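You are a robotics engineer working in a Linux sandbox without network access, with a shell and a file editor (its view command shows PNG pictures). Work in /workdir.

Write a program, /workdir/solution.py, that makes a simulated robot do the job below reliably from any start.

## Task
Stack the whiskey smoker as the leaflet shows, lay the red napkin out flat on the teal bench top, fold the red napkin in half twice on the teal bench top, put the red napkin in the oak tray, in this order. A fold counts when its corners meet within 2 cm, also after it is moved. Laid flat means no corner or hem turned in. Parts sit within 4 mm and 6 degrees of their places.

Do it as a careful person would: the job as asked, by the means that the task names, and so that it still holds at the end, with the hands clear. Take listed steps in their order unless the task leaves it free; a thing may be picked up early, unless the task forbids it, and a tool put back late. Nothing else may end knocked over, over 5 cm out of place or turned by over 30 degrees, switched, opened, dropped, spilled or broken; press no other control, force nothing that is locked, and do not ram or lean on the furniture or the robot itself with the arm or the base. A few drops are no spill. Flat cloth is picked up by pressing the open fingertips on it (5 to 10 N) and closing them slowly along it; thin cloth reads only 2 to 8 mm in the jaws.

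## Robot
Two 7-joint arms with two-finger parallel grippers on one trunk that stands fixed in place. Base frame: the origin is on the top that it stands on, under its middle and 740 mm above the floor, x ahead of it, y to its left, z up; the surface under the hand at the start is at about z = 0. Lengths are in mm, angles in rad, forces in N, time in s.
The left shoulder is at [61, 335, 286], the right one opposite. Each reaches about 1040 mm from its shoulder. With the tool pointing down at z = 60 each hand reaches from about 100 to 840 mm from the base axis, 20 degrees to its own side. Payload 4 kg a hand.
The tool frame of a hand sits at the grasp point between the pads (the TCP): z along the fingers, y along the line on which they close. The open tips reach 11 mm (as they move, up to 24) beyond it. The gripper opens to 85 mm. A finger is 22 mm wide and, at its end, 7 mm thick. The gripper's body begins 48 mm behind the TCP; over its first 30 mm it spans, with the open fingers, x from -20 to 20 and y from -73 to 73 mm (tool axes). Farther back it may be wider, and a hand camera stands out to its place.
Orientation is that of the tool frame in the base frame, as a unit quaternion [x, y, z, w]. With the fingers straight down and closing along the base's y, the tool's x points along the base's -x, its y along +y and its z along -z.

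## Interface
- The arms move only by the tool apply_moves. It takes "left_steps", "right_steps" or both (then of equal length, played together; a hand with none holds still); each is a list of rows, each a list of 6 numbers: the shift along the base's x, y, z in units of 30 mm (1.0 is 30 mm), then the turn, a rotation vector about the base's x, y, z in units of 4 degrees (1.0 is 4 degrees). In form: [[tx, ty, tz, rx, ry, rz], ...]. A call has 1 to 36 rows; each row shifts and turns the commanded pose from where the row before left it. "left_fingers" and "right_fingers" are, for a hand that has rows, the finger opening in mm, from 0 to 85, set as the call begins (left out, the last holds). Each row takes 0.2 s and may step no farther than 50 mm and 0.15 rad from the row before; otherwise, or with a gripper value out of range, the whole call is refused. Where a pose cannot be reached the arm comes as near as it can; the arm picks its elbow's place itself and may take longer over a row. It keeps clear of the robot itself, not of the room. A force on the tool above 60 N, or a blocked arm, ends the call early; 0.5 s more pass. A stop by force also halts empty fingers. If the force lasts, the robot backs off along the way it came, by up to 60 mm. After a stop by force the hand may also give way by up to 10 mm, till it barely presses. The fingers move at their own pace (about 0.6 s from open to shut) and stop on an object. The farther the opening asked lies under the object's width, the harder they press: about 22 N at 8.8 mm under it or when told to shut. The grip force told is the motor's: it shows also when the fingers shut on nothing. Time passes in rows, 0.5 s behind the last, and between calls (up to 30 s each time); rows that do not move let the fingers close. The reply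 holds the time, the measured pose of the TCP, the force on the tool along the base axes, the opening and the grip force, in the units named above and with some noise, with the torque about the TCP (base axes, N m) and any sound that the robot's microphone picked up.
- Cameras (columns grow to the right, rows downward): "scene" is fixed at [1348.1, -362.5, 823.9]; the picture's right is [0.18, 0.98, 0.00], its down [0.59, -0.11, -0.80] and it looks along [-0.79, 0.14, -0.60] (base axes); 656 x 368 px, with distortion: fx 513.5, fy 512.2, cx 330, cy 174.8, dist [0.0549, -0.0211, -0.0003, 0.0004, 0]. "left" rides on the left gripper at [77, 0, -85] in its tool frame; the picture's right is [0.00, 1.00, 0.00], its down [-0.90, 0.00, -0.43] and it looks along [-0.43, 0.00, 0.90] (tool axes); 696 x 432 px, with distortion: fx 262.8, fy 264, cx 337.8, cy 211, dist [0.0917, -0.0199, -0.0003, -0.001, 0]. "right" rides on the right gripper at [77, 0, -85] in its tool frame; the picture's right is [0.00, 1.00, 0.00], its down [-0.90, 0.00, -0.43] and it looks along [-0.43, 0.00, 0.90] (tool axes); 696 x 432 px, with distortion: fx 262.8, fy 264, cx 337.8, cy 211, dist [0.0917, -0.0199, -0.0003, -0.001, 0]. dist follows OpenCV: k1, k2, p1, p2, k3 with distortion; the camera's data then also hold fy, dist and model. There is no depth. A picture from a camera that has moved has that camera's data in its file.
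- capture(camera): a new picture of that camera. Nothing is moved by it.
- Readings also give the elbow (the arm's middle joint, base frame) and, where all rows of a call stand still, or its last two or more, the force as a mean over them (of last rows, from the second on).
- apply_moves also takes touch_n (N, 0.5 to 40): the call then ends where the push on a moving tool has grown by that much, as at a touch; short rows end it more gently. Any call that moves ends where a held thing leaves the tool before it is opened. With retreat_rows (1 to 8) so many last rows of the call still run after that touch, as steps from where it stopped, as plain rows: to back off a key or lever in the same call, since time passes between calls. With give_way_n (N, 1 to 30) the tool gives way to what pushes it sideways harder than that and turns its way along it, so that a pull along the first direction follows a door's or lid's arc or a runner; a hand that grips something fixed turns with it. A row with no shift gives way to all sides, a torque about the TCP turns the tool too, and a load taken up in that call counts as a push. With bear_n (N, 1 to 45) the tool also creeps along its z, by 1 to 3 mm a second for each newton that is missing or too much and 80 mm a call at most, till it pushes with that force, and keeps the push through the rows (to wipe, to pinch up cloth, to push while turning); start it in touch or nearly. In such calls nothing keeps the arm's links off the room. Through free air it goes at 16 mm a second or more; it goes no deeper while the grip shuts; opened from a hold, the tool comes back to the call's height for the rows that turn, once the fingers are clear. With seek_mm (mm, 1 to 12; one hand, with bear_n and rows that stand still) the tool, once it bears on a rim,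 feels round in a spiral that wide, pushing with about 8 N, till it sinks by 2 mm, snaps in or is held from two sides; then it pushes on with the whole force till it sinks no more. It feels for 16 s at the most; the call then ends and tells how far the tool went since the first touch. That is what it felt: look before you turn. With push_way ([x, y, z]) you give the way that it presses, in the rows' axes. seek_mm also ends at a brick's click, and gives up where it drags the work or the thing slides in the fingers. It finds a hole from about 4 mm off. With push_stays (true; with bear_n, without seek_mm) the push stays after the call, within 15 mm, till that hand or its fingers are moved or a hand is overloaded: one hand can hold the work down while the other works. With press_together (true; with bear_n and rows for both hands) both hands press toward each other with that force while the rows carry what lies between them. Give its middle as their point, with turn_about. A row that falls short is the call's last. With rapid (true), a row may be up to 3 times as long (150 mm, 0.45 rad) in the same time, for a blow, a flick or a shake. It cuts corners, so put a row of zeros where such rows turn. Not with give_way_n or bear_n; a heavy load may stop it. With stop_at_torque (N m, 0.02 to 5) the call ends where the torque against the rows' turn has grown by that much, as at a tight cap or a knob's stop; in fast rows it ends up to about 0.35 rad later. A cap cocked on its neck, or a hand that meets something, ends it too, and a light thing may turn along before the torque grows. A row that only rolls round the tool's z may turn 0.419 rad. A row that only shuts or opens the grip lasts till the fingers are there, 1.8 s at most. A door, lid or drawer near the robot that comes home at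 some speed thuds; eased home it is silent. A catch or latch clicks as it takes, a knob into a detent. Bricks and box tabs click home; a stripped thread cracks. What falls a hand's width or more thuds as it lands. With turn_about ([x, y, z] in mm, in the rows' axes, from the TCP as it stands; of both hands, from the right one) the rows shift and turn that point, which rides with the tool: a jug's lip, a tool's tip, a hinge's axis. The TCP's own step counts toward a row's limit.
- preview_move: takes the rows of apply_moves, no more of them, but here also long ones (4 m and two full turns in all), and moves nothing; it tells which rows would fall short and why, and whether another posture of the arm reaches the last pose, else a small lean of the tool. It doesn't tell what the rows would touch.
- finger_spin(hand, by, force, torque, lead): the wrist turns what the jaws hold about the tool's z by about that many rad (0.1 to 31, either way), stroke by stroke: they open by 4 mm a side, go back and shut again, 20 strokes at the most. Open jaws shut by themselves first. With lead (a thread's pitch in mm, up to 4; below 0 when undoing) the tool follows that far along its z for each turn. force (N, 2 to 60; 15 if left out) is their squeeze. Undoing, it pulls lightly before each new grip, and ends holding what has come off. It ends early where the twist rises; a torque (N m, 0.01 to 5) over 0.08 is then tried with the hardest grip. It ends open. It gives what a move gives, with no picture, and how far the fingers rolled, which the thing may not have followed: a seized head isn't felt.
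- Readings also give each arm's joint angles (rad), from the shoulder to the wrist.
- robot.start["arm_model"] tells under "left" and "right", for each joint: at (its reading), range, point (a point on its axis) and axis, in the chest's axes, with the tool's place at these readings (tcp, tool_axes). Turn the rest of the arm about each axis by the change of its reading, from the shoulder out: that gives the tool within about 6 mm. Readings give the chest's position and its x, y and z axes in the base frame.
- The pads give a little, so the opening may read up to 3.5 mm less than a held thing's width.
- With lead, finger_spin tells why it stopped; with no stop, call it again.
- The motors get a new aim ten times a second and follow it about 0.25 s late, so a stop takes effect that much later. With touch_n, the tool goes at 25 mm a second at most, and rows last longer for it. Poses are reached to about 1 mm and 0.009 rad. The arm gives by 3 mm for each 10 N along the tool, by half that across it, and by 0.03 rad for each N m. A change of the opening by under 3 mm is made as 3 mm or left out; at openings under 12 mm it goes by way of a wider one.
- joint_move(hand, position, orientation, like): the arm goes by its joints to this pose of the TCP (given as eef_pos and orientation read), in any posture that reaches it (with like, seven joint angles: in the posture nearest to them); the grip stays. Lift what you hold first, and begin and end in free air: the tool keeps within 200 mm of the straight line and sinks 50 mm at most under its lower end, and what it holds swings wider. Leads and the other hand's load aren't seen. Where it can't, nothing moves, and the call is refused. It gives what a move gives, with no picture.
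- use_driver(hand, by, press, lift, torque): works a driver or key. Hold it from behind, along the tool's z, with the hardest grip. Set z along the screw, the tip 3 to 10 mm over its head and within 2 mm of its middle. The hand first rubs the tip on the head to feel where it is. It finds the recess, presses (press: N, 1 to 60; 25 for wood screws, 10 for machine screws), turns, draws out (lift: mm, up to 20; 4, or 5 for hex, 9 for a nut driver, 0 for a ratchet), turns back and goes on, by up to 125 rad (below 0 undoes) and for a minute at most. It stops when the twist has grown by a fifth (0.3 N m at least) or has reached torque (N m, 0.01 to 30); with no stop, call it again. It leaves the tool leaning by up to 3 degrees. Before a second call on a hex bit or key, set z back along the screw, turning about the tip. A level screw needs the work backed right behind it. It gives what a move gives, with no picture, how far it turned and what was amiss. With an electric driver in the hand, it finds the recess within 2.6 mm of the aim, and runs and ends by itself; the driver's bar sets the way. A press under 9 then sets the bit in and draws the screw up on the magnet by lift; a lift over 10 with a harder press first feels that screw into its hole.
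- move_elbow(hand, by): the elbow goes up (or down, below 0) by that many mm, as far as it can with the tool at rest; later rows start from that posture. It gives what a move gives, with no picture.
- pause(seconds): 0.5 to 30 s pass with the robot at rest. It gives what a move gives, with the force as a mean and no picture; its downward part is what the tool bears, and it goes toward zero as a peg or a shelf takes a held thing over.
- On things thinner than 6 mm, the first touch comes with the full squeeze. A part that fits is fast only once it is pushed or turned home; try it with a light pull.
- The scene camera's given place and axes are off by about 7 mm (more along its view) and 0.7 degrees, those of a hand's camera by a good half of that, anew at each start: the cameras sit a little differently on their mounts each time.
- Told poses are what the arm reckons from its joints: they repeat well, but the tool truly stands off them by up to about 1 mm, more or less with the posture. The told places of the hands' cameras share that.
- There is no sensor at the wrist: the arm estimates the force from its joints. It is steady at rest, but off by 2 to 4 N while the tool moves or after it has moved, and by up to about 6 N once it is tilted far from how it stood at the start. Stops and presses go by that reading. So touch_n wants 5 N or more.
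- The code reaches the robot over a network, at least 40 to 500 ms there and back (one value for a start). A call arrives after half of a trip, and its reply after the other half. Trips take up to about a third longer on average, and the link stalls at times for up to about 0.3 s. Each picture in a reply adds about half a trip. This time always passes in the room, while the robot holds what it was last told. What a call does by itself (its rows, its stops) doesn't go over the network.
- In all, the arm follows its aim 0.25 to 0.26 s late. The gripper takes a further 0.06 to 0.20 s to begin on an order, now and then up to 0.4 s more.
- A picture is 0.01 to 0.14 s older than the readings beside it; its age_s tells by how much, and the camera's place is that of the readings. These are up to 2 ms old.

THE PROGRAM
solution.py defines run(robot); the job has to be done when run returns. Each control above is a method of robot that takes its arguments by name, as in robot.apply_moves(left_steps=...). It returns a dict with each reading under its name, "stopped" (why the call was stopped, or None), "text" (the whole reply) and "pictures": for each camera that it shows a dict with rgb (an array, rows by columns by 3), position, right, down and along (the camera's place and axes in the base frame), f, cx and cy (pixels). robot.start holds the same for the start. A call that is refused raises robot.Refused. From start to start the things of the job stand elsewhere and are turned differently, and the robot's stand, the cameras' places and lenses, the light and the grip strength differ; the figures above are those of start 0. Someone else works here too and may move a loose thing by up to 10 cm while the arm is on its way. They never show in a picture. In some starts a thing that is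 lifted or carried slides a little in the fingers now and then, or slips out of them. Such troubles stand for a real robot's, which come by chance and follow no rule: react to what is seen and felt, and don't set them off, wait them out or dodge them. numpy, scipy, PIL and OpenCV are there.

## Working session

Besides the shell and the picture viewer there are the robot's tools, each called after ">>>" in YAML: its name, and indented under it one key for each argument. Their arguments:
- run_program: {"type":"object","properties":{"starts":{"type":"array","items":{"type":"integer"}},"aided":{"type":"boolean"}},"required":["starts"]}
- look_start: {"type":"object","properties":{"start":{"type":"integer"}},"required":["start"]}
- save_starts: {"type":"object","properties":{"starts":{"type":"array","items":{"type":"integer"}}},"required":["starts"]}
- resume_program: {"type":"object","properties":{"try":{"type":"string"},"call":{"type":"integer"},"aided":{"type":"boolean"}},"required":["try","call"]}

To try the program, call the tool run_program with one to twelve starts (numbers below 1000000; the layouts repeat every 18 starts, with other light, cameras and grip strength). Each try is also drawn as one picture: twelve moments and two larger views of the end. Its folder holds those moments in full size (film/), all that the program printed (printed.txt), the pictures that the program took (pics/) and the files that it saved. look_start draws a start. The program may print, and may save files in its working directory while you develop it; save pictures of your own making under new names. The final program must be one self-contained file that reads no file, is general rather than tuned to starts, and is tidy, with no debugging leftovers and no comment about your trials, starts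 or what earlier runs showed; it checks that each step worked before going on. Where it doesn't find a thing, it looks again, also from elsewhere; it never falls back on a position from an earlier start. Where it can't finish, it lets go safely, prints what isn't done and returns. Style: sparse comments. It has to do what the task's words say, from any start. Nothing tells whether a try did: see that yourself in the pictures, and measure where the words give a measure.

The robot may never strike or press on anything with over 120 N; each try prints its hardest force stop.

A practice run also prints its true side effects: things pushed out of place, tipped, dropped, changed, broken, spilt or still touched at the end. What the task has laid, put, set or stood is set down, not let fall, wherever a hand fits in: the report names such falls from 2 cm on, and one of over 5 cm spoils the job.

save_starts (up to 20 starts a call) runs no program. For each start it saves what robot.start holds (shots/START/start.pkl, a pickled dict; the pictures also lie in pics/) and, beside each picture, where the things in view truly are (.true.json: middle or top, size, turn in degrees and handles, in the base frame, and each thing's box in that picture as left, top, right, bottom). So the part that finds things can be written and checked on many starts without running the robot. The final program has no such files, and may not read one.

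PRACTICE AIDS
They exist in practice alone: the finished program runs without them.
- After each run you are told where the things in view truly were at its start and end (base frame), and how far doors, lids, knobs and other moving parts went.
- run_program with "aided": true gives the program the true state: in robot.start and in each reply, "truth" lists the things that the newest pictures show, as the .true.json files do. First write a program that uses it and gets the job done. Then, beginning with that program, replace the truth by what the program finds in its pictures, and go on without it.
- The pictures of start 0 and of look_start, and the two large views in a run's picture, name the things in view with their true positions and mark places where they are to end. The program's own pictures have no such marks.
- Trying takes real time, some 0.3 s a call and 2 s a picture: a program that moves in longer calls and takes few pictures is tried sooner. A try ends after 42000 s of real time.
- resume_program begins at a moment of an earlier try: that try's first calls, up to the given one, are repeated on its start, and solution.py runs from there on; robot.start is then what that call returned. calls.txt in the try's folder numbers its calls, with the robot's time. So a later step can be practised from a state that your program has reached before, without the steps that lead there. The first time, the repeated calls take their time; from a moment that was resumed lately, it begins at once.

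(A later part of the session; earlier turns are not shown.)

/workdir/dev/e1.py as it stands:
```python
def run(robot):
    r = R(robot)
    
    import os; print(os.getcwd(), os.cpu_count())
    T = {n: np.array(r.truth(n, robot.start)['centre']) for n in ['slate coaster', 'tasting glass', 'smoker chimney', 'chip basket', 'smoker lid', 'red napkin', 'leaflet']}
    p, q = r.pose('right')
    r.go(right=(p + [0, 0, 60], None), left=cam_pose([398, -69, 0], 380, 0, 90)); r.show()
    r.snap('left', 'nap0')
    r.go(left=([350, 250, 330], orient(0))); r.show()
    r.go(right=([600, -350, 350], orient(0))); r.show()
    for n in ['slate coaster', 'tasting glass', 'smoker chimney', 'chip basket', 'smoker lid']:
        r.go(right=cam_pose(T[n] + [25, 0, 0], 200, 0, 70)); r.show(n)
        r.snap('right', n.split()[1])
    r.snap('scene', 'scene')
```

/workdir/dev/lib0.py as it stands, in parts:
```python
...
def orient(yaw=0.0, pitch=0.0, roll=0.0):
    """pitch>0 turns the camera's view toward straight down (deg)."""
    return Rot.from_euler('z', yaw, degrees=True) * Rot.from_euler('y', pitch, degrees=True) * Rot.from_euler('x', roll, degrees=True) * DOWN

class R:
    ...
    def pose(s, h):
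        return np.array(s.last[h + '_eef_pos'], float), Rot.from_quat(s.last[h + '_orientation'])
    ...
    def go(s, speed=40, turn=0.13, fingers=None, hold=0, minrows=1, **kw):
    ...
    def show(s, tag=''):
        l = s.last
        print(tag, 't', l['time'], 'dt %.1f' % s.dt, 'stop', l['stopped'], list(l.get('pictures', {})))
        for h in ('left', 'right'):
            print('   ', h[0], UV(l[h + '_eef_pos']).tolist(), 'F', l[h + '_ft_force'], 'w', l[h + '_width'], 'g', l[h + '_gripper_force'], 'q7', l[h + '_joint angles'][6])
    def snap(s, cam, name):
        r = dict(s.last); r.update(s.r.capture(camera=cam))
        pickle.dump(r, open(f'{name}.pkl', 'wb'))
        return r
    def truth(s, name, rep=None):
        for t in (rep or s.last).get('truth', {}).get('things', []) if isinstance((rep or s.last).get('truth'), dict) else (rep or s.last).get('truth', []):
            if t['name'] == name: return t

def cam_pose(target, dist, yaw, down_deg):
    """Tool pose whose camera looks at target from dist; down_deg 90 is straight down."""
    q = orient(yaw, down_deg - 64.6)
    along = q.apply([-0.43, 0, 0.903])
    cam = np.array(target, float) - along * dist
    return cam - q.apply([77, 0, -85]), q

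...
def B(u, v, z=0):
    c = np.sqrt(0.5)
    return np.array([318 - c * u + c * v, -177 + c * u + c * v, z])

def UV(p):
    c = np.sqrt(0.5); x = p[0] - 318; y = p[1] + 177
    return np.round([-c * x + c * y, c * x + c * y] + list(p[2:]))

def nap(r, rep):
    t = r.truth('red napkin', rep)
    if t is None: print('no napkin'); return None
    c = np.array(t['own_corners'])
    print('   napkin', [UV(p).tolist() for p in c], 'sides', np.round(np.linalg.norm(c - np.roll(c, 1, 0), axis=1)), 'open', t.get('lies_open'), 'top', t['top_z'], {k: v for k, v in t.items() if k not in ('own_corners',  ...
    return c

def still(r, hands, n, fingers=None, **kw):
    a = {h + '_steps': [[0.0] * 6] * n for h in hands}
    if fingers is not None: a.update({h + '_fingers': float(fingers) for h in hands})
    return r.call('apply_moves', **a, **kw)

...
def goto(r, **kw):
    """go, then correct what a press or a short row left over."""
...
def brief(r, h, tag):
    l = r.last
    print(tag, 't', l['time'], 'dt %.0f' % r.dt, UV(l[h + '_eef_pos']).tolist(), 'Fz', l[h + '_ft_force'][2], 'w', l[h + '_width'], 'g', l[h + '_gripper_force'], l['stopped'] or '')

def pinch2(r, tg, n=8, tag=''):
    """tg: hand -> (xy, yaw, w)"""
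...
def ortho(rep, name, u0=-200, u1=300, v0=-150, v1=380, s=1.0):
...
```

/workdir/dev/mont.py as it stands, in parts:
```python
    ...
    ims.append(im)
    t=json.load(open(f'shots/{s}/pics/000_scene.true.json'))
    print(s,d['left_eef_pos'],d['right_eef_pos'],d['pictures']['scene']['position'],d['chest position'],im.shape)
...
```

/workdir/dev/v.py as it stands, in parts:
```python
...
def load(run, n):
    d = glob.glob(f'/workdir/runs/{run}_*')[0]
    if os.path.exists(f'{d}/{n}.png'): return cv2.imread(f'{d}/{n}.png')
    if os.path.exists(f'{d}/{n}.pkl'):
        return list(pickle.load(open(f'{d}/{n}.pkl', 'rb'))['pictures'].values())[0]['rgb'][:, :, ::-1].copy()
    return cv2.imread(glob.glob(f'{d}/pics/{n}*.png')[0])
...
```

View /workdir/view/a.png

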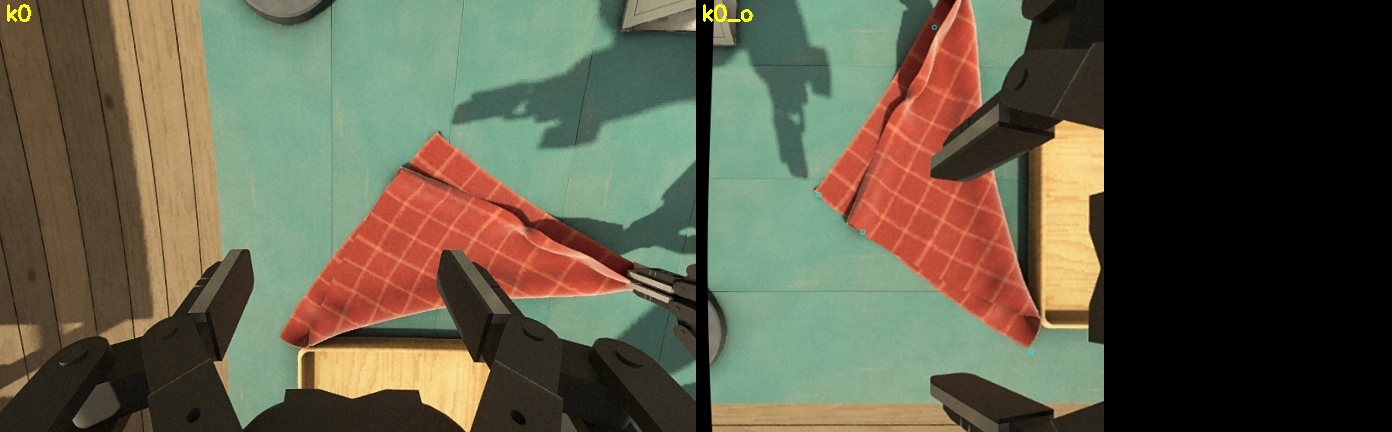

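```bash
cd /workdir; cat > dev/room.py <<'E'
import json, numpy as np, cv2
exec(open('dev/lib0.py').read())
out=[]
for s in range(18):
    t={x['name']:x for x in json.load(open(f'shots/{s}/pics/000_scene.true.json'))['things']}
    im=np.zeros((700,1200),np.uint8); o=np.array([600,350])
    P=lambda p:tuple(int(a) for a in UV(p)[:2]+o)
    cv2.rectangle(im,(10,10),(1190,690),255,-1)
    cv2.circle(im,P(t['slate coaster']['centre']),58,0,-1)
    l=t['leaflet']; cv2.fillPoly(im,[np.int32(cv2.boxPoints((P(l['centre']),(420,193),-(l['yaw']-135))))],0)
    cv2.fillPoly(im,[np.int32(cv2.boxPoints((P([173,152]),(245,245),0)))],0)
    for p,r in (([0,0],45),([60,330],50),([60,-330],50)): cv2.circle(im,P(p),r,0,-1)
    D=cv2.distanceTransform(im,cv2.DIST_L2,5)
    e=np.linspace(-163,163,22); sq=np.vstack([np.c_[e,e*0+k] for k in(-163,163)]+[np.c_[e*0+k,e] for k in(-163,163)])
    res=[]
    for a in range(-30,31,5):
        c,sn=np.cos(np.radians(a)),np.sin(np.radians(a)); q=sq@np.array([[c,sn],[-sn,c]])
        U,V=np.meshgrid(np.arange(-60,140,4),np.arange(-60,170,4))
        d=D[np.clip((V[...,None]+q[:,1]+350).astype(int),0,699),(U[...,None]+q[:,0]+600).astype(int)].min(-1)
        i=np.unravel_index(d.argmax(),d.shape); res.append((round(float(d[i])),a,int(U[i]),int(V[i])))
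    print(s,'coaster',UV(t['slate coaster']['centre'])[:2],'best',max(res),'at0',res[6])
    v=cv2.cvtColor(im,cv2.COLOR_GRAY2BGR); b=max(res)
    cv2.polylines(v,[np.int32(cv2.boxPoints(((b[2]+600,b[3]+350),(325,325),b[1])))],True,(0,0,255),3)
    for n,r in (('tasting glass',30),('smoker chimney',31),('chip basket',15),('smoker lid',22)): cv2.circle(v,P(t[n]['centre']),r,(255,100,0),-1)
    cv2.putText(v,str(s),(20,680),0,2.5,(0,160,0),5)
    out.append(cv2.resize(v,None,fx=.3,fy=.3,interpolation=cv2.INTER_AREA))
cv2.imwrite('view/a.png',np.vstack([np.hstack(out[i:i+3]) for i in range(0,18,3)]))
E
python3 dev/room.py
```

```text
0 coaster [-217.  260.] best (27, -25, -32, 68) at0 (21, 0, 28, 92)
1 coaster [-274.  204.] best (49, 0, -4, 128) at0 (49, 0, -4, 128)
2 coaster [-240.  139.] best (29, 0, 12, 148) at0 (29, 0, 12, 148)
3 coaster [-222.  168.] best (25, 0, 24, 108) at0 (25, 0, 24, 108)
4 coaster [-153.  257.] best (13, 0, -60, 164) at0 (13, 0, -60, 164)
5 coaster [-280.  126.] best (53, 0, -4, 124) at0 (53, 0, -4, 124)
6 coaster [-211.  228.] best (19, 0, 28, 88) at0 (19, 0, 28, 88)
7 coaster [-273.  181.] best (49, 0, 0, 116) at0 (49, 0, 0, 116)
8 coaster [-204.  216.] best (16, 0, 32, 156) at0 (16, 0, 32, 156)
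9 coaster [-209.  202.] best (22, 15, 36, -48) at0 (17, 0, 32, 80)
10 coaster [-208.  209.] best (17, 0, 32, 160) at0 (17, 0, 32, 160)
11 coaster [-252.  187.] best (40, 0, 8, 108) at0 (40, 0, 8, 108)
12 coaster [-245.  161.] best (36, 0, 12, 140) at0 (36, 0, 12, 140)
13 coaster [-260.  215.] best (43, 0, 4, 128) at0 (43, 0, 4, 128)
14 coaster [-203.  162.] best (15, 0, 32, 68) at0 (15, 0, 32, 68)
15 coaster [-261.  234.] best (45, 0, 4, 96) at0 (45, 0, 4, 96)
16 coaster [-247.  240.] best (40, -20, -36, 56) at0 (37, 0, 12, 72)
17 coaster [-181.  250.] best (5, 0, 44, 156) at0 (5, 0, 44, 156)
```

View /workdir/view/a.png

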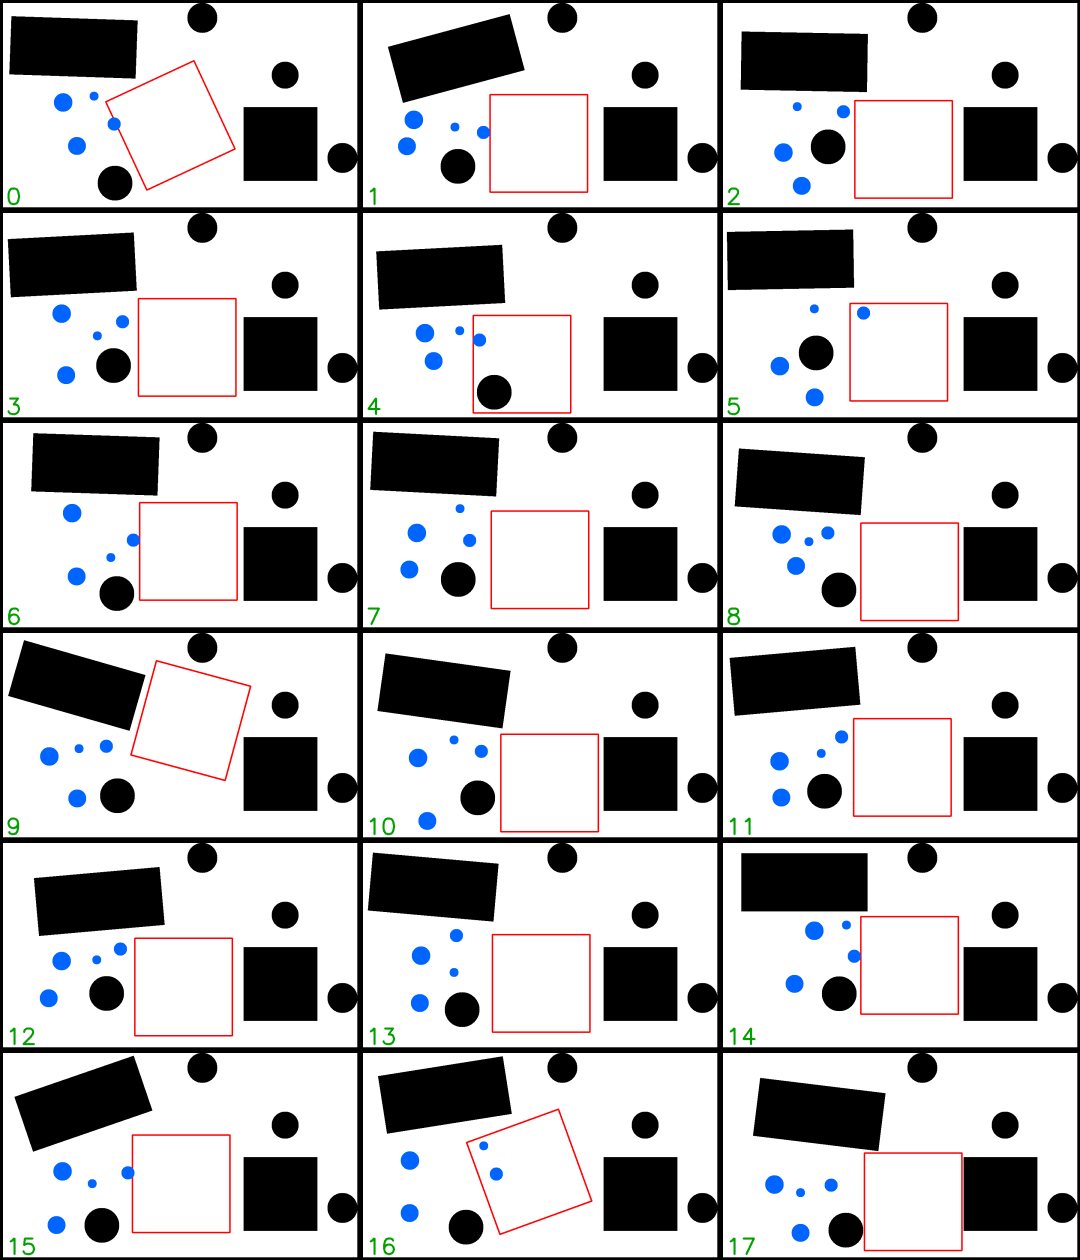

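```bash
cd /workdir; cat > dev/e9.py <<'E'
def run(robot):
    r = R(robot)
    w = 45; d = np.array([0.985, -0.17]); c = np.array([-50, 88]) + d * (30 - w / 2)
    goto(r, right=[(B(*c, 200), orient(55))], fingers=dict(right=w))
    pinch2(r, dict(right=(B(*c), 55, w)), tag='p')
    goto(r, right=[(B(*c, 150), None), (B(-100, 150, 370), orient(90))], left=[(B(100, -80, 200), None), (B(140, 150, 370), orient(0))], speed=35); r.show('up')
    nap(r, r.snap('right', 'h1'))
    r.go(right=[(B(-160, 150, 370), None)], left=[(B(200, 150, 370), None)], speed=5, touch_n=5); r.show('taut')
    nap(r, r.snap('scene', 's2'))
E
cat dev/lib0.py dev/e9.py > solution.py; tail -2 runs/013_start0/calls.txt
```

```text
12 35.2 s apply_moves
13 35.3 s capture
```

>>> resume_program:
  try: "013_start0"
  call: 12
  aided: true

```text
start 0: the program ran to its end; ended at 48 s after 11 calls; force stops 0; side effects: sm napkin is still touched; picture: runs/014_start0/film.png
truly, at the start (base frame, mm): slate coaster middle [655.0, -147.0, 9.0], turned 132.0 degrees; tasting glass middle [657.0, -324.0, 33.0], turned 142.0 degrees; smoker chimney middle [587.0, -459.0, 18.0], turned 145.0 degrees; chip basket middle [500.0, -401.0, 12.0], turned 111.0 degrees; smoker lid middle [518.0, -288.0, 16.0], turned 101.0 degrees; red napkin middle [398.0, -69.0, 21.0], its own corners [[453.0, -134.0, 1.0], [340.0, -124.0, 1.0], [337.0, 47.0, 1.0], [497.0, -27.0, 1.0]], 31% lying open; teal bench top top [318.0, -177.0, 0.0], turned 135.0 degrees; tray top [173.0, 152.0, 6.0], turned 135.0 degrees; leaflet middle [433.0, -564.0, 133.0], turned 133.0 degrees
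truly, at the end (base frame, mm): slate coaster middle [655.0, -147.0, 9.0], turned 132.0 degrees; tasting glass middle [657.0, -324.0, 33.0], turned 142.0 degrees; smoker chimney middle [587.0, -459.0, 18.0], turned 145.0 degrees; chip basket middle [500.0, -401.0, 12.0], turned 111.0 degrees; smoker lid middle [518.0, -288.0, 16.0], turned 101.0 degrees; red napkin middle [414.0, -34.0, 222.0], its own corners [[503.0, -150.0, 345.0], [544.0, -117.0, 45.0], [322.0, 96.0, 117.0], [303.0, 13.0, 342.0]], 20% lying open; teal bench top top [318.0, -177.0, 0.0], turned 135.0 degrees; tray top [173.0, 152.0, 6.0], turned 135.0 degrees; oak tray middle [173.0, 152.0, 13.0], turned 135.0 degrees
down t 39.6 dt 12 [-42.0, 87.0, 24.0] Fz 1.6 w 45.1 g 0.1 
press t 40.6 dt 9 [-42.0, 87.0, 23.0] Fz 7.8 w 45.5 g 1.0 
shut t 42.4 dt 19 [-42.0, 88.0, 26.0] Fz 8.1 w 1.8 g 22.1 
up t 46.5 dt 11.4 stop None []
    l [140.0, 150.0, 369.0] F [0.8, -1.4, 0.8] w 2.1 g 22.3 q7 2.129
    r [-100.0, 150.0, 370.0] F [0.8, -2.3, 0.7] w 1.8 g 21.8 q7 -1.871
   napkin [[-100.0, 151.0, 345.0], [-110.0, 216.0, 47.0], [179.0, 211.0, 119.0], [139.0, 122.0, 351.0]] sides [240. 305. 298. 252.] open 0.21 top 365.0 {}
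taut t 48.2 dt 21.6 stop stopped in row 5 (right hand): the force on the tool changed by as much as was asked; the commanded pose now lies on the row's line, as far along as the tool got []
    l [153.0, 149.0, 370.0] F [2.0, -1.3, -0.4] w 2.1 g 21.7 q7 2.14
    r [-112.0, 150.0, 369.0] F [0.3, 1.7, -0.4] w 1.8 g 21.5 q7 -1.843
   napkin [[-112.0, 150.0, 344.0], [-117.0, 206.0, 45.0], [190.0, 192.0, 117.0], [145.0, 124.0, 342.0]] sides [258. 304. 316. 239.] open 0.2 top 365.0 {}
```

```bash
cd /workdir; python3 dev/v.py 014 pr1:200,120,500,330 pr2:200,120,500,330 h1 s2:260,20,560,290
```

```text
(no output)
```

View /workdir/view/a.png

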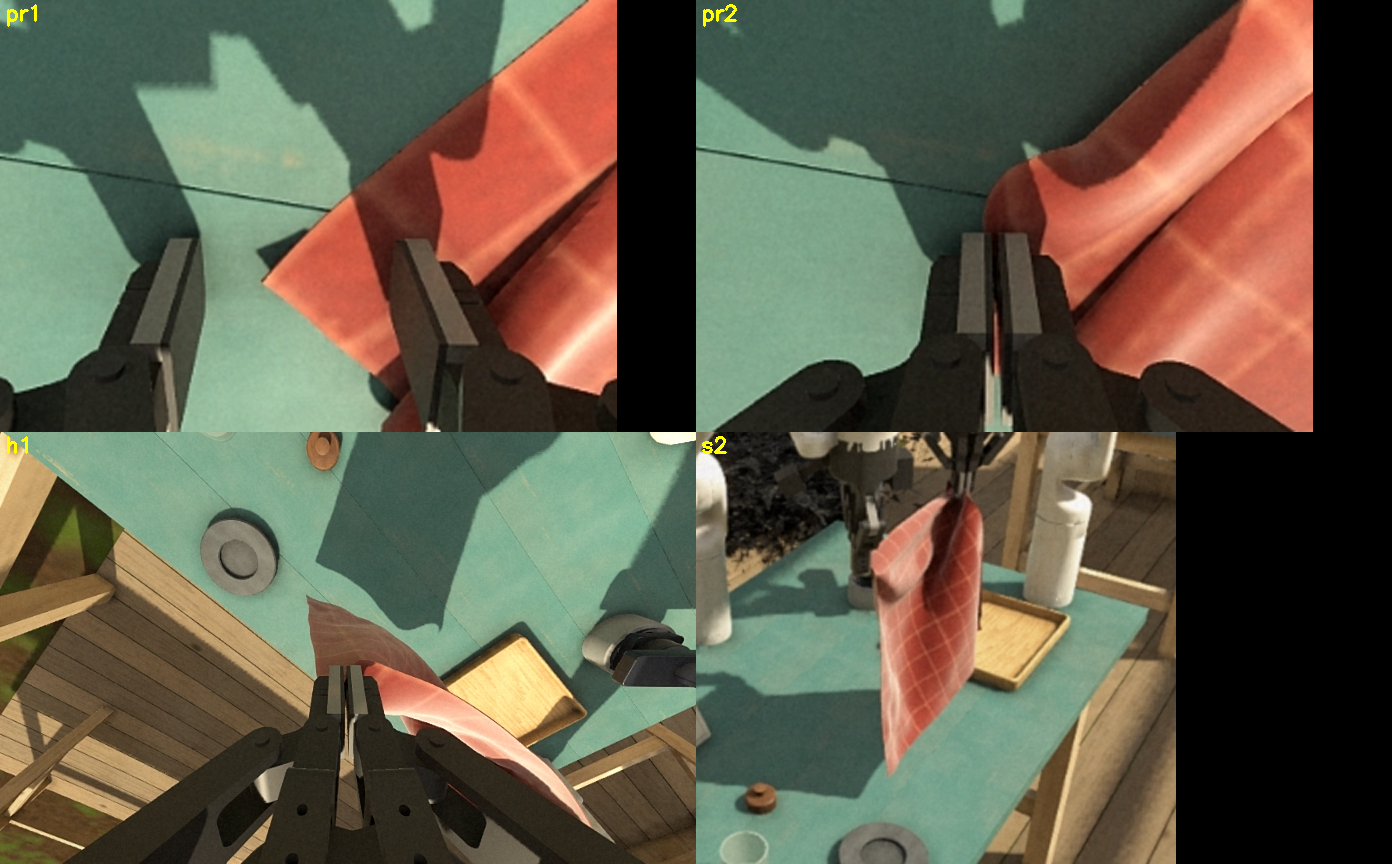

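```bash
cd /workdir; cat > dev/e10.py <<'E'
def run(robot):
    r = R(robot)
    ur, ul = -110, 155
    path = [(400, 380), (400, 150), (330, 70), (10, 50), (-10, 30)]
    goto(r, right=[(B(ur, v, z), None) for v, z in path], left=[(B(ul, v, z), None) for v, z in path], speed=40); r.show('laid')
    nap(r, r.snap('right', 'r0')); r.snap('left', 'l0')
    still(r, ['left', 'right'], 2, fingers=45)
    r.snap('right', 'r1'); r.snap('left', 'l1')
    goto(r, right=[(B(ur - 10, -20, 120), None), (B(-250, 0, 400), None)], left=[(B(ul + 10, -20, 120), None), cam_pose(B(30, 190), 420, 45, 80)], fingers=dict(left=85)); r.show('away')
    rep = r.snap('left', 'top'); nap(r, rep); ortho(rep, 'top')
E
cat dev/lib0.py dev/e10.py > solution.py; tail -2 runs/014_start0/calls.txt
```

```text
22 48.2 s apply_moves
23 48.2 s capture
```

>>> resume_program:
  try: "014_start0"
  call: 22
  aided: true

```text
start 0: the program ran to its end; ended at 60 s after 9 calls; force stops 0; side effects: none; picture: runs/015_start0/film.png
truly, at the start (base frame, mm): slate coaster middle [655.0, -147.0, 9.0], turned 132.0 degrees; tasting glass middle [657.0, -324.0, 33.0], turned 142.0 degrees; smoker chimney middle [587.0, -459.0, 18.0], turned 145.0 degrees; chip basket middle [500.0, -401.0, 12.0], turned 111.0 degrees; smoker lid middle [518.0, -288.0, 16.0], turned 101.0 degrees; red napkin middle [398.0, -69.0, 21.0], its own corners [[453.0, -134.0, 1.0], [340.0, -124.0, 1.0], [337.0, 47.0, 1.0], [497.0, -27.0, 1.0]], 31% lying open; teal bench top top [318.0, -177.0, 0.0], turned 135.0 degrees; tray top [173.0, 152.0, 6.0], turned 135.0 degrees; leaflet middle [433.0, -564.0, 133.0], turned 133.0 degrees
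truly, at the end (base frame, mm): slate coaster middle [655.0, -147.0, 9.0], turned 132.0 degrees; tasting glass middle [657.0, -324.0, 33.0], turned 142.0 degrees; smoker chimney middle [587.0, -459.0, 18.0], turned 145.0 degrees; chip basket middle [500.0, -401.0, 12.0], turned 111.0 degrees; smoker lid middle [518.0, -288.0, 16.0], turned 101.0 degrees; red napkin middle [374.0, -60.0, 5.0], its own corners [[379.0, -273.0, 9.0], [606.0, -38.0, 1.0], [360.0, 108.0, 15.0], [195.0, -111.0, 1.0]], 78% lying open; teal bench top top [318.0, -177.0, 0.0], turned 135.0 degrees; tray top [173.0, 152.0, 6.0], turned 135.0 degrees; leaflet middle [433.0, -564.0, 133.0], turned 133.0 degrees; oak tray middle [173.0, 152.0, 13.0], turned 135.0 degrees
laid t 54.3 dt 28.9 stop None []
    l [154.0, -9.0, 31.0] F [1.7, -1.2, 1.3] w 2.1 g 21.7 q7 1.461
    r [-111.0, -11.0, 30.0] F [-1.0, -0.8, -0.2] w 1.8 g 21.8 q7 -1.733
   napkin [[-110.0, -11.0, 5.0], [-107.0, 303.0, 1.0], [173.0, 228.0, 13.0], [146.0, -35.0, 2.0]] sides [257. 314. 290. 265.] open 0.76 top 42.0 {}
away t 59.8 dt 7.9 stop None []
    l [29.0, 168.0, 310.0] F [1.0, -0.4, 0.8] w 84.7 g 0.1 q7 1.576
    r [-250.0, -0.0, 400.0] F [1.3, 0.5, 1.7] w 44.8 g 0.0 q7 -1.489
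   napkin [[-111.0, -25.0, 9.0], [-105.0, 302.0, 1.0], [172.0, 231.0, 15.0], [134.0, -40.0, 1.0]] sides [245. 327. 286. 275.] open 0.78 top 42.0 {}
```

```bash
cd /workdir; python3 dev/v.py 015 r0 r1 top top_o
```

```text
(no output)
```

View /workdir/view/a.png

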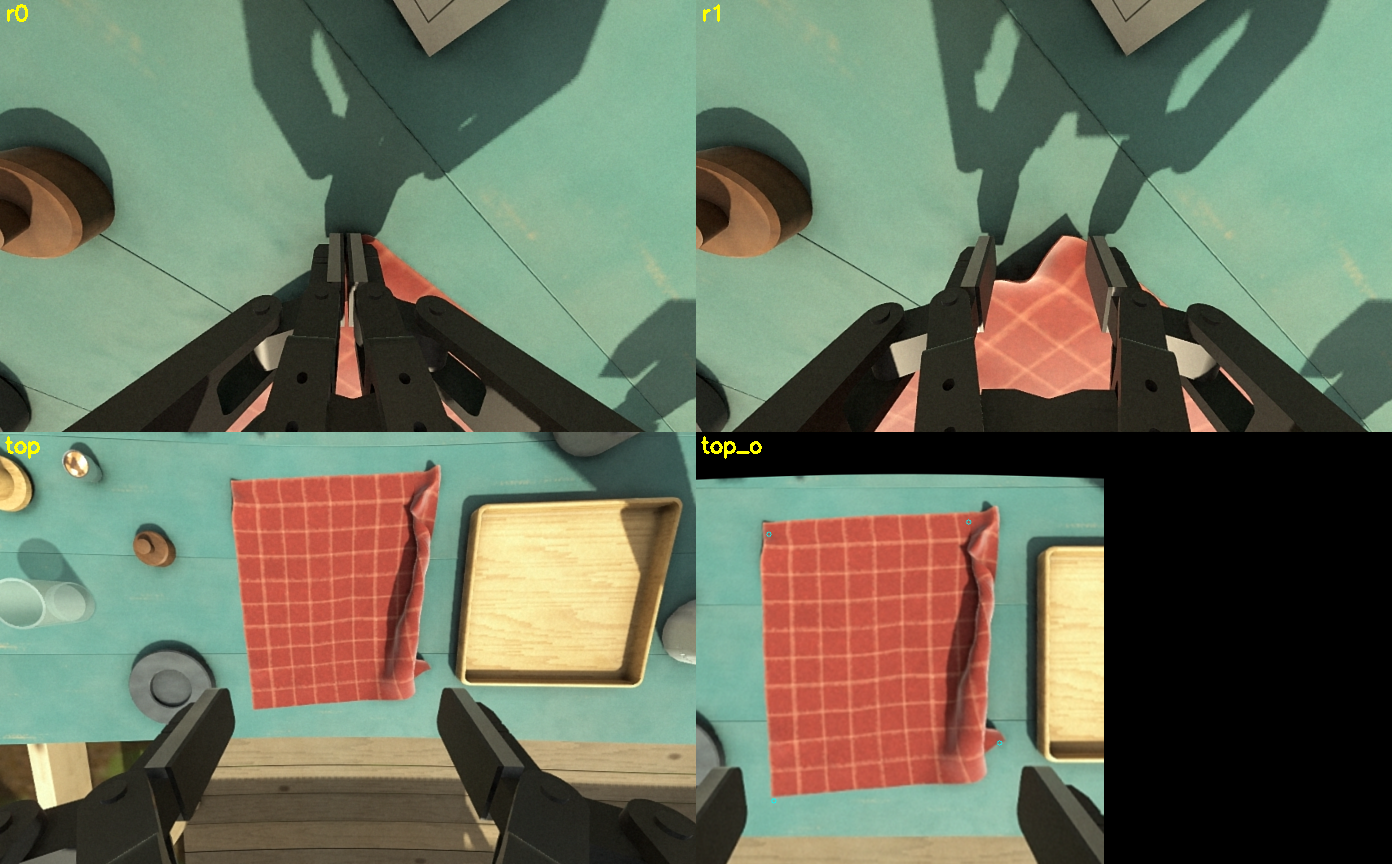

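```bash
cd /workdir; cat > dev/room.py <<'E'
import json, numpy as np, cv2
exec(open('dev/lib0.py').read())
for s in range(18):
    t={x['name']:x for x in json.load(open(f'shots/{s}/pics/000_scene.true.json'))['things']}
    im=np.zeros((700,1200),np.uint8); o=np.array([600,350])
    P=lambda p:tuple(int(a) for a in UV(p)[:2]+o)
    cv2.rectangle(im,(10,10),(1190,690),255,-1)
    l=t['leaflet']; box=cv2.boxPoints((P(l['centre']),(420,193),-(l['yaw']-135))); cv2.fillPoly(im,[np.int32(box)],0)
    cv2.fillPoly(im,[np.int32(cv2.boxPoints((P([173,152]),(245,245),0)))],0)
    for p,r in (([0,0],45),([60,330],50),([60,-330],50)): cv2.circle(im,P(p),r,0,-1)
    D=cv2.distanceTransform(im,cv2.DIST_L2,5)
    e=np.linspace(-170,170,35); sq=np.vstack([np.c_[e,e*0+k] for k in(-170,170)]+[np.c_[e*0+k,e] for k in(-170,170)])
    res=[]
    for a in range(-45,45,5):
        c,sn=np.cos(np.radians(a)),np.sin(np.radians(a)); q=sq@np.array([[c,sn],[-sn,c]])
        U,V=np.meshgrid(np.arange(-80,140,4),np.arange(0,170,4))
        d=D[np.clip((V[...,None]+q[:,1]+350).astype(int),0,699),(U[...,None]+q[:,0]+600).astype(int)].min(-1)
        i=np.unravel_index(d.argmax(),d.shape); res.append((round(float(d[i])),a,int(U[i]),int(V[i])))
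    b=box-o; near=b[np.argmax(b[:,0]+b[:,1])]
    print(s,'leaf corner',near.round(),'yaw',135-l['yaw'],'best',max(res),'at0',res[9],'at-15',res[6])
E
python3 dev/room.py
cat > dev/e11.py <<'E'
def run(robot):
    r = R(robot); h = 'right'
    c = np.array(r.truth('slate coaster', robot.start)['centre']); c[2] = 0
    p, q = r.pose(h)
    goto(r, right=[(p + [0, 0, 60], None), (c + [0, 0, 300], orient(45)), (c + [0, 0, 60], orient(45))], left=[(B(200, 200, 350), None)], fingers={h: 30}); brief(r, h, 'above')
    r.go(right=(c + [0, 0, 20], None), speed=5, touch_n=6); brief(r, h, 'touch')
    p = r.pose(h)[0]; r.snap(h, 'c0')
    r.go(right=(p + [0, 0, 2], None), fingers={h: 38}); brief(r, h, 'up')
    u, v, z = UV(r.pose(h)[0])
    r.go(right=(B(u - 60, v, z), None), speed=10); r.show('slide')
    r.go(right=(B(u - 120, v, z), None), speed=10); r.show('slide')
    r.snap(h, 'c1')
    r.go(right=(B(u - 119, v, 200), None)); r.snap('scene', 's')
E
cat dev/lib0.py dev/e11.py > solution.py
```

```text
0 leaf corner [-148.  -88.] yaw 2.0 best (43, 0, -80, 124) at0 (43, 0, -80, 124) at-15 (37, -15, -36, 96)
1 leaf corner [ -51. -116.] yaw -15.0 best (42, 0, 0, 128) at0 (42, 0, 0, 128) at-15 (37, -15, -40, 96)
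2 leaf corner [-111.  -44.] yaw 1.0 best (22, 0, -80, 148) at0 (22, 0, -80, 148) at-15 (13, -15, -12, 120)
3 leaf corner [-144.  -82.] yaw -3.0 best (39, 0, -72, 132) at0 (39, 0, -72, 132) at-15 (33, -15, -36, 100)
4 leaf corner [-116.  -41.] yaw -3.0 best (19, 0, -24, 152) at0 (19, 0, -24, 152) at-15 (13, -15, -12, 120)
5 leaf corner [-153.  -91.] yaw -1.0 best (46, 0, -4, 124) at0 (46, 0, -4, 124) at-15 (38, -15, -36, 92)
6 leaf corner [-75. -98.] yaw 2.0 best (49, 0, -80, 120) at0 (49, 0, -80, 120) at-15 (33, -15, -32, 100)
7 leaf corner [-146.  -96.] yaw 3.0 best (47, 0, -80, 124) at0 (47, 0, -80, 124) at-15 (40, -15, -36, 92)
8 leaf corner [-131.  -33.] yaw 4.0 best (16, 0, -80, 152) at0 (16, 0, -80, 152) at-15 (10, -15, -8, 120)
9 leaf corner [-169.  -14.] yaw 16.0 best (18, 0, 24, 144) at0 (18, 0, 24, 144) at-15 (7, -15, -4, 124)
10 leaf corner [-125.  -22.] yaw 8.0 best (11, 0, -80, 160) at0 (11, 0, -80, 160) at-15 (5, -15, -8, 128)
11 leaf corner [-132. -101.] yaw -5.0 best (48, 0, -8, 120) at0 (48, 0, -8, 120) at-15 (41, -15, -40, 92)
12 leaf corner [-51. -67.] yaw -5.0 best (29, -5, 0, 128) at0 (28, 0, 12, 140) at-15 (17, -15, -16, 116)
13 leaf corner [-155.  -79.] yaw 5.0 best (39, 0, -80, 132) at0 (39, 0, -80, 132) at-15 (33, -15, -36, 100)
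14 leaf corner [-109. -112.] yaw 0.0 best (55, 0, -80, 112) at0 (55, 0, -80, 112) at-15 (42, -15, -40, 88)
15 leaf corner [ -92. -148.] yaw -19.0 best (55, 0, -24, 116) at0 (55, 0, -24, 116) at-15 (49, -15, -56, 84)
16 leaf corner [ -94. -138.] yaw -9.0 best (61, 0, -20, 108) at0 (61, 0, -20, 108) at-15 (52, -15, -48, 80)
17 leaf corner [-72. -14.] yaw 7.0 best (7, 0, -80, 164) at0 (7, 0, -80, 164) at-15 (0, -15, -80, 0)
```

>>> run_program:
  starts: [4]
  aided: true

```text
start 4: the program ran to its end; ended at 14 s after 9 calls; force stops 0; side effects: none; picture: runs/016_start4/film.png
truly, at the start (base frame, mm): slate coaster middle [608.0, -103.0, 9.0], turned 152.0 degrees; tasting glass middle [677.0, -320.0, 33.0], turned 103.0 degrees; smoker chimney middle [632.0, -406.0, 18.0], turned 133.0 degrees; chip basket middle [544.0, -330.0, 12.0], turned 156.0 degrees; smoker lid middle [520.0, -261.0, 16.0], turned 128.0 degrees; red napkin middle [398.0, -69.0, 21.0], its own corners [[453.0, -134.0, 1.0], [340.0, -124.0, 1.0], [337.0, 47.0, 1.0], [497.0, -27.0, 1.0]], 31% lying open; teal bench top top [318.0, -177.0, 0.0], turned 135.0 degrees; tray top [173.0, 152.0, 6.0], turned 135.0 degrees; leaflet middle [463.0, -500.0, 133.0], turned 138.0 degrees
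truly, at the end (base frame, mm): slate coaster middle [682.0, -177.0, 9.0], turned 153.0 degrees; tasting glass middle [677.0, -320.0, 33.0], turned 103.0 degrees; smoker chimney middle [632.0, -406.0, 18.0], turned 133.0 degrees; chip basket middle [544.0, -330.0, 12.0], turned 156.0 degrees; smoker lid middle [520.0, -261.0, 16.0], turned 128.0 degrees; red napkin middle [398.0, -69.0, 21.0], its own corners [[453.0, -134.0, 1.0], [340.0, -124.0, 1.0], [337.0, 47.0, 1.0], [497.0, -27.0, 1.0]], 31% lying open; teal bench top top [318.0, -177.0, 0.0], turned 135.0 degrees; oak tray middle [173.0, 152.0, 13.0], turned 135.0 degrees; leaflet middle [463.0, -500.0, 133.0], turned 138.0 degrees
above t 5.0 dt 9 [-153.0, 258.0, 60.0] Fz -0.2 w 30.0 g 0.1 
touch t 7.0 dt 5 [-152.0, 257.0, 35.0] Fz 2.3 w 30.0 g 0.0 stopped in row 7 (right hand): the force on the tool changed by as much as was asked; the commanded pose now lies on the row's line, as far along as the tool got
up t 8.5 dt 4 [-152.0, 257.0, 37.0] Fz 0.2 w 37.7 g 0.0 
slide t 10.5 dt 5.3 stop None []
    l [200.0, 200.0, 350.0] F [2.7, -2.4, -1.7] w 85.1 g 0.0 q7 2.389
    r [-213.0, 257.0, 37.0] F [-1.2, 1.6, 3.5] w 38.5 g 0.1 q7 -2.325
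slide t 12.2 dt 5.2 stop None []
    l [200.0, 200.0, 350.0] F [2.7, -2.5, -1.7] w 85.1 g 0.1 q7 2.389
    r [-270.0, 257.0, 37.0] F [-1.2, 4.3, 1.0] w 38.5 g 0.1 q7 -2.29
```

```bash
cd /workdir; cat > dev/e12.py <<'E'
def run(robot):
    r = R(robot)
    w = 40; k = 30 - w / 2
    a = B(-115 + k, -38 + 10); b = B(-105 + k, 302 - 10)
    goto(r, right=[(B(-200, 0, 400), orient(150)), (a + [0, 0, 300], orient(225))], left=[(B(0, 290, 300), orient(45)), (b + [0, 0, 200], orient(45))], fingers=dict(left=w, right=w), turn=0.145)
    pinch2(r, dict(right=(a, 225, w), left=(b, 45, w)), tag='p')
    ur, ul = -135, 183
    goto(r, right=[(B(-50, -15, 200), None), (B(-40, 30, 380), None), (B(-90, 120, 380), orient(270)), (B(ur, 280, 380), orient(315))], left=[(B(-40, 285, 200), None), (B(10, 325, 380), None), (B(130, 330, 380), orient(90)), (B(ul, 280, 380), orient(135))], speed=40, turn=0.145); r.show('up')
    nap(r, r.snap('scene', 's2'))
    path = [(400, 380), (400, 150), (330, 70), (10, 55), (-15, 42)]
    goto(r, right=[(B(ur, v, z), None) for v, z in path], left=[(B(ul, v, z), None) for v, z in path], speed=40); r.show('laid')
    nap(r, r.snap('right', 'r0'))
    still(r, ['left', 'right'], 2, fingers=35)
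    goto(r, right=[(B(ur, -25, 120), None), (B(-250, 50, 400), orient(225))], left=[(B(ul, -25, 120), None), cam_pose(B(20, 190), 420, 45, 80)], fingers=dict(left=85), turn=0.145); r.show('away')
    rep = r.snap('left', 'top'); nap(r, rep); ortho(rep, 'top')
E
cat dev/lib0.py dev/e12.py > solution.py; tail -1 runs/015_start0/calls.txt
```

```text
31 59.9 s capture
```

>>> resume_program:
  try: "015_start0"
  call: 30
  aided: true

```text
start 0: the program ran to its end; ended at 89 s after 17 calls; force stops 0; side effects: none; picture: runs/017_start0/film.png
truly, at the start (base frame, mm): slate coaster middle [655.0, -147.0, 9.0], turned 132.0 degrees; tasting glass middle [657.0, -324.0, 33.0], turned 142.0 degrees; smoker chimney middle [587.0, -459.0, 18.0], turned 145.0 degrees; chip basket middle [500.0, -401.0, 12.0], turned 111.0 degrees; smoker lid middle [518.0, -288.0, 16.0], turned 101.0 degrees; red napkin middle [398.0, -69.0, 21.0], its own corners [[453.0, -134.0, 1.0], [340.0, -124.0, 1.0], [337.0, 47.0, 1.0], [497.0, -27.0, 1.0]], 31% lying open; teal bench top top [318.0, -177.0, 0.0], turned 135.0 degrees; tray top [173.0, 152.0, 6.0], turned 135.0 degrees; leaflet middle [433.0, -564.0, 133.0], turned 133.0 degrees
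truly, at the end (base frame, mm): slate coaster middle [655.0, -147.0, 9.0], turned 132.0 degrees; tasting glass middle [657.0, -324.0, 33.0], turned 142.0 degrees; smoker chimney middle [587.0, -459.0, 18.0], turned 145.0 degrees; chip basket middle [500.0, -401.0, 12.0], turned 111.0 degrees; smoker lid middle [518.0, -288.0, 16.0], turned 101.0 degrees; red napkin middle [514.0, -117.0, 16.0], its own corners [[394.0, -284.0, 7.0], [581.0, -119.0, 1.0], [430.0, -73.0, 30.0], [565.0, -88.0, 1.0]], 30% lying open; teal bench top top [318.0, -177.0, 0.0], turned 135.0 degrees; tray top [173.0, 152.0, 6.0], turned 135.0 degrees; leaflet middle [433.0, -564.0, 133.0], turned 133.0 degrees; oak tray middle [173.0, 152.0, 13.0], turned 135.0 degrees
down t 67.1 dt 6 [-105.0, -29.0, 26.0] Fz 0.9 w 39.9 g 0.0 
down t 67.1 dt 6 [-95.0, 292.0, 26.0] Fz -0.4 w 40.2 g 0.0 
press t 68.1 dt 7 [-105.0, -29.0, 23.0] Fz 8.6 w 40.2 g 0.6 
press t 68.1 dt 7 [-96.0, 292.0, 24.0] Fz 5.3 w 40.9 g 1.0 
shut t 69.8 dt 14 [-105.0, -27.0, 25.0] Fz 8.2 w 1.8 g 22.1 
shut t 69.8 dt 14 [-96.0, 293.0, 25.0] Fz 8.4 w 0.0 g 13.9 
up t 76.0 dt 6.8 stop None []
    l [183.0, 280.0, 380.0] F [-0.4, -0.4, -2.1] w 0.0 g 13.7 q7 0.265
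    r [-136.0, 280.0, 380.0] F [1.1, 0.3, -1.5] w 1.0 g 22.2 q7 1.857
   napkin [[-129.0, 280.0, 370.0], [-172.0, 268.0, 61.0], [8.0, 154.0, 25.0], [-154.0, 269.0, 45.0]] sides [326. 312. 216. 200.] open 0.15 top 370.0 {}
laid t 82.1 dt 35.1 stop None []
    l [183.0, -14.0, 42.0] F [1.2, 0.5, -0.5] w 0.0 g 13.2 q7 -0.679
    r [-136.0, -15.0, 42.0] F [1.8, -1.0, 0.9] w 1.0 g 22.2 q7 1.801
   napkin [[-128.0, -15.0, 32.0], [-145.0, 227.0, 1.0], [-6.0, 152.0, 31.0], [-112.0, 238.0, 1.0]] sides [255. 244. 160. 139.] open 0.3 top 51.0 {}
away t 88.4 dt 8.2 stop None []
    l [20.0, 167.0, 311.0] F [1.1, -0.5, 0.1] w 85.0 g 0.0 q7 1.422
    r [-251.0, 49.0, 400.0] F [1.5, 0.7, 0.9] w 35.3 g 0.2 q7 0.707
   napkin [[-129.0, -22.0, 7.0], [-145.0, 227.0, 1.0], [-6.0, 153.0, 30.0], [-112.0, 238.0, 1.0]] sides [260. 249. 160. 139.] open 0.3 top 49.0 {}
```

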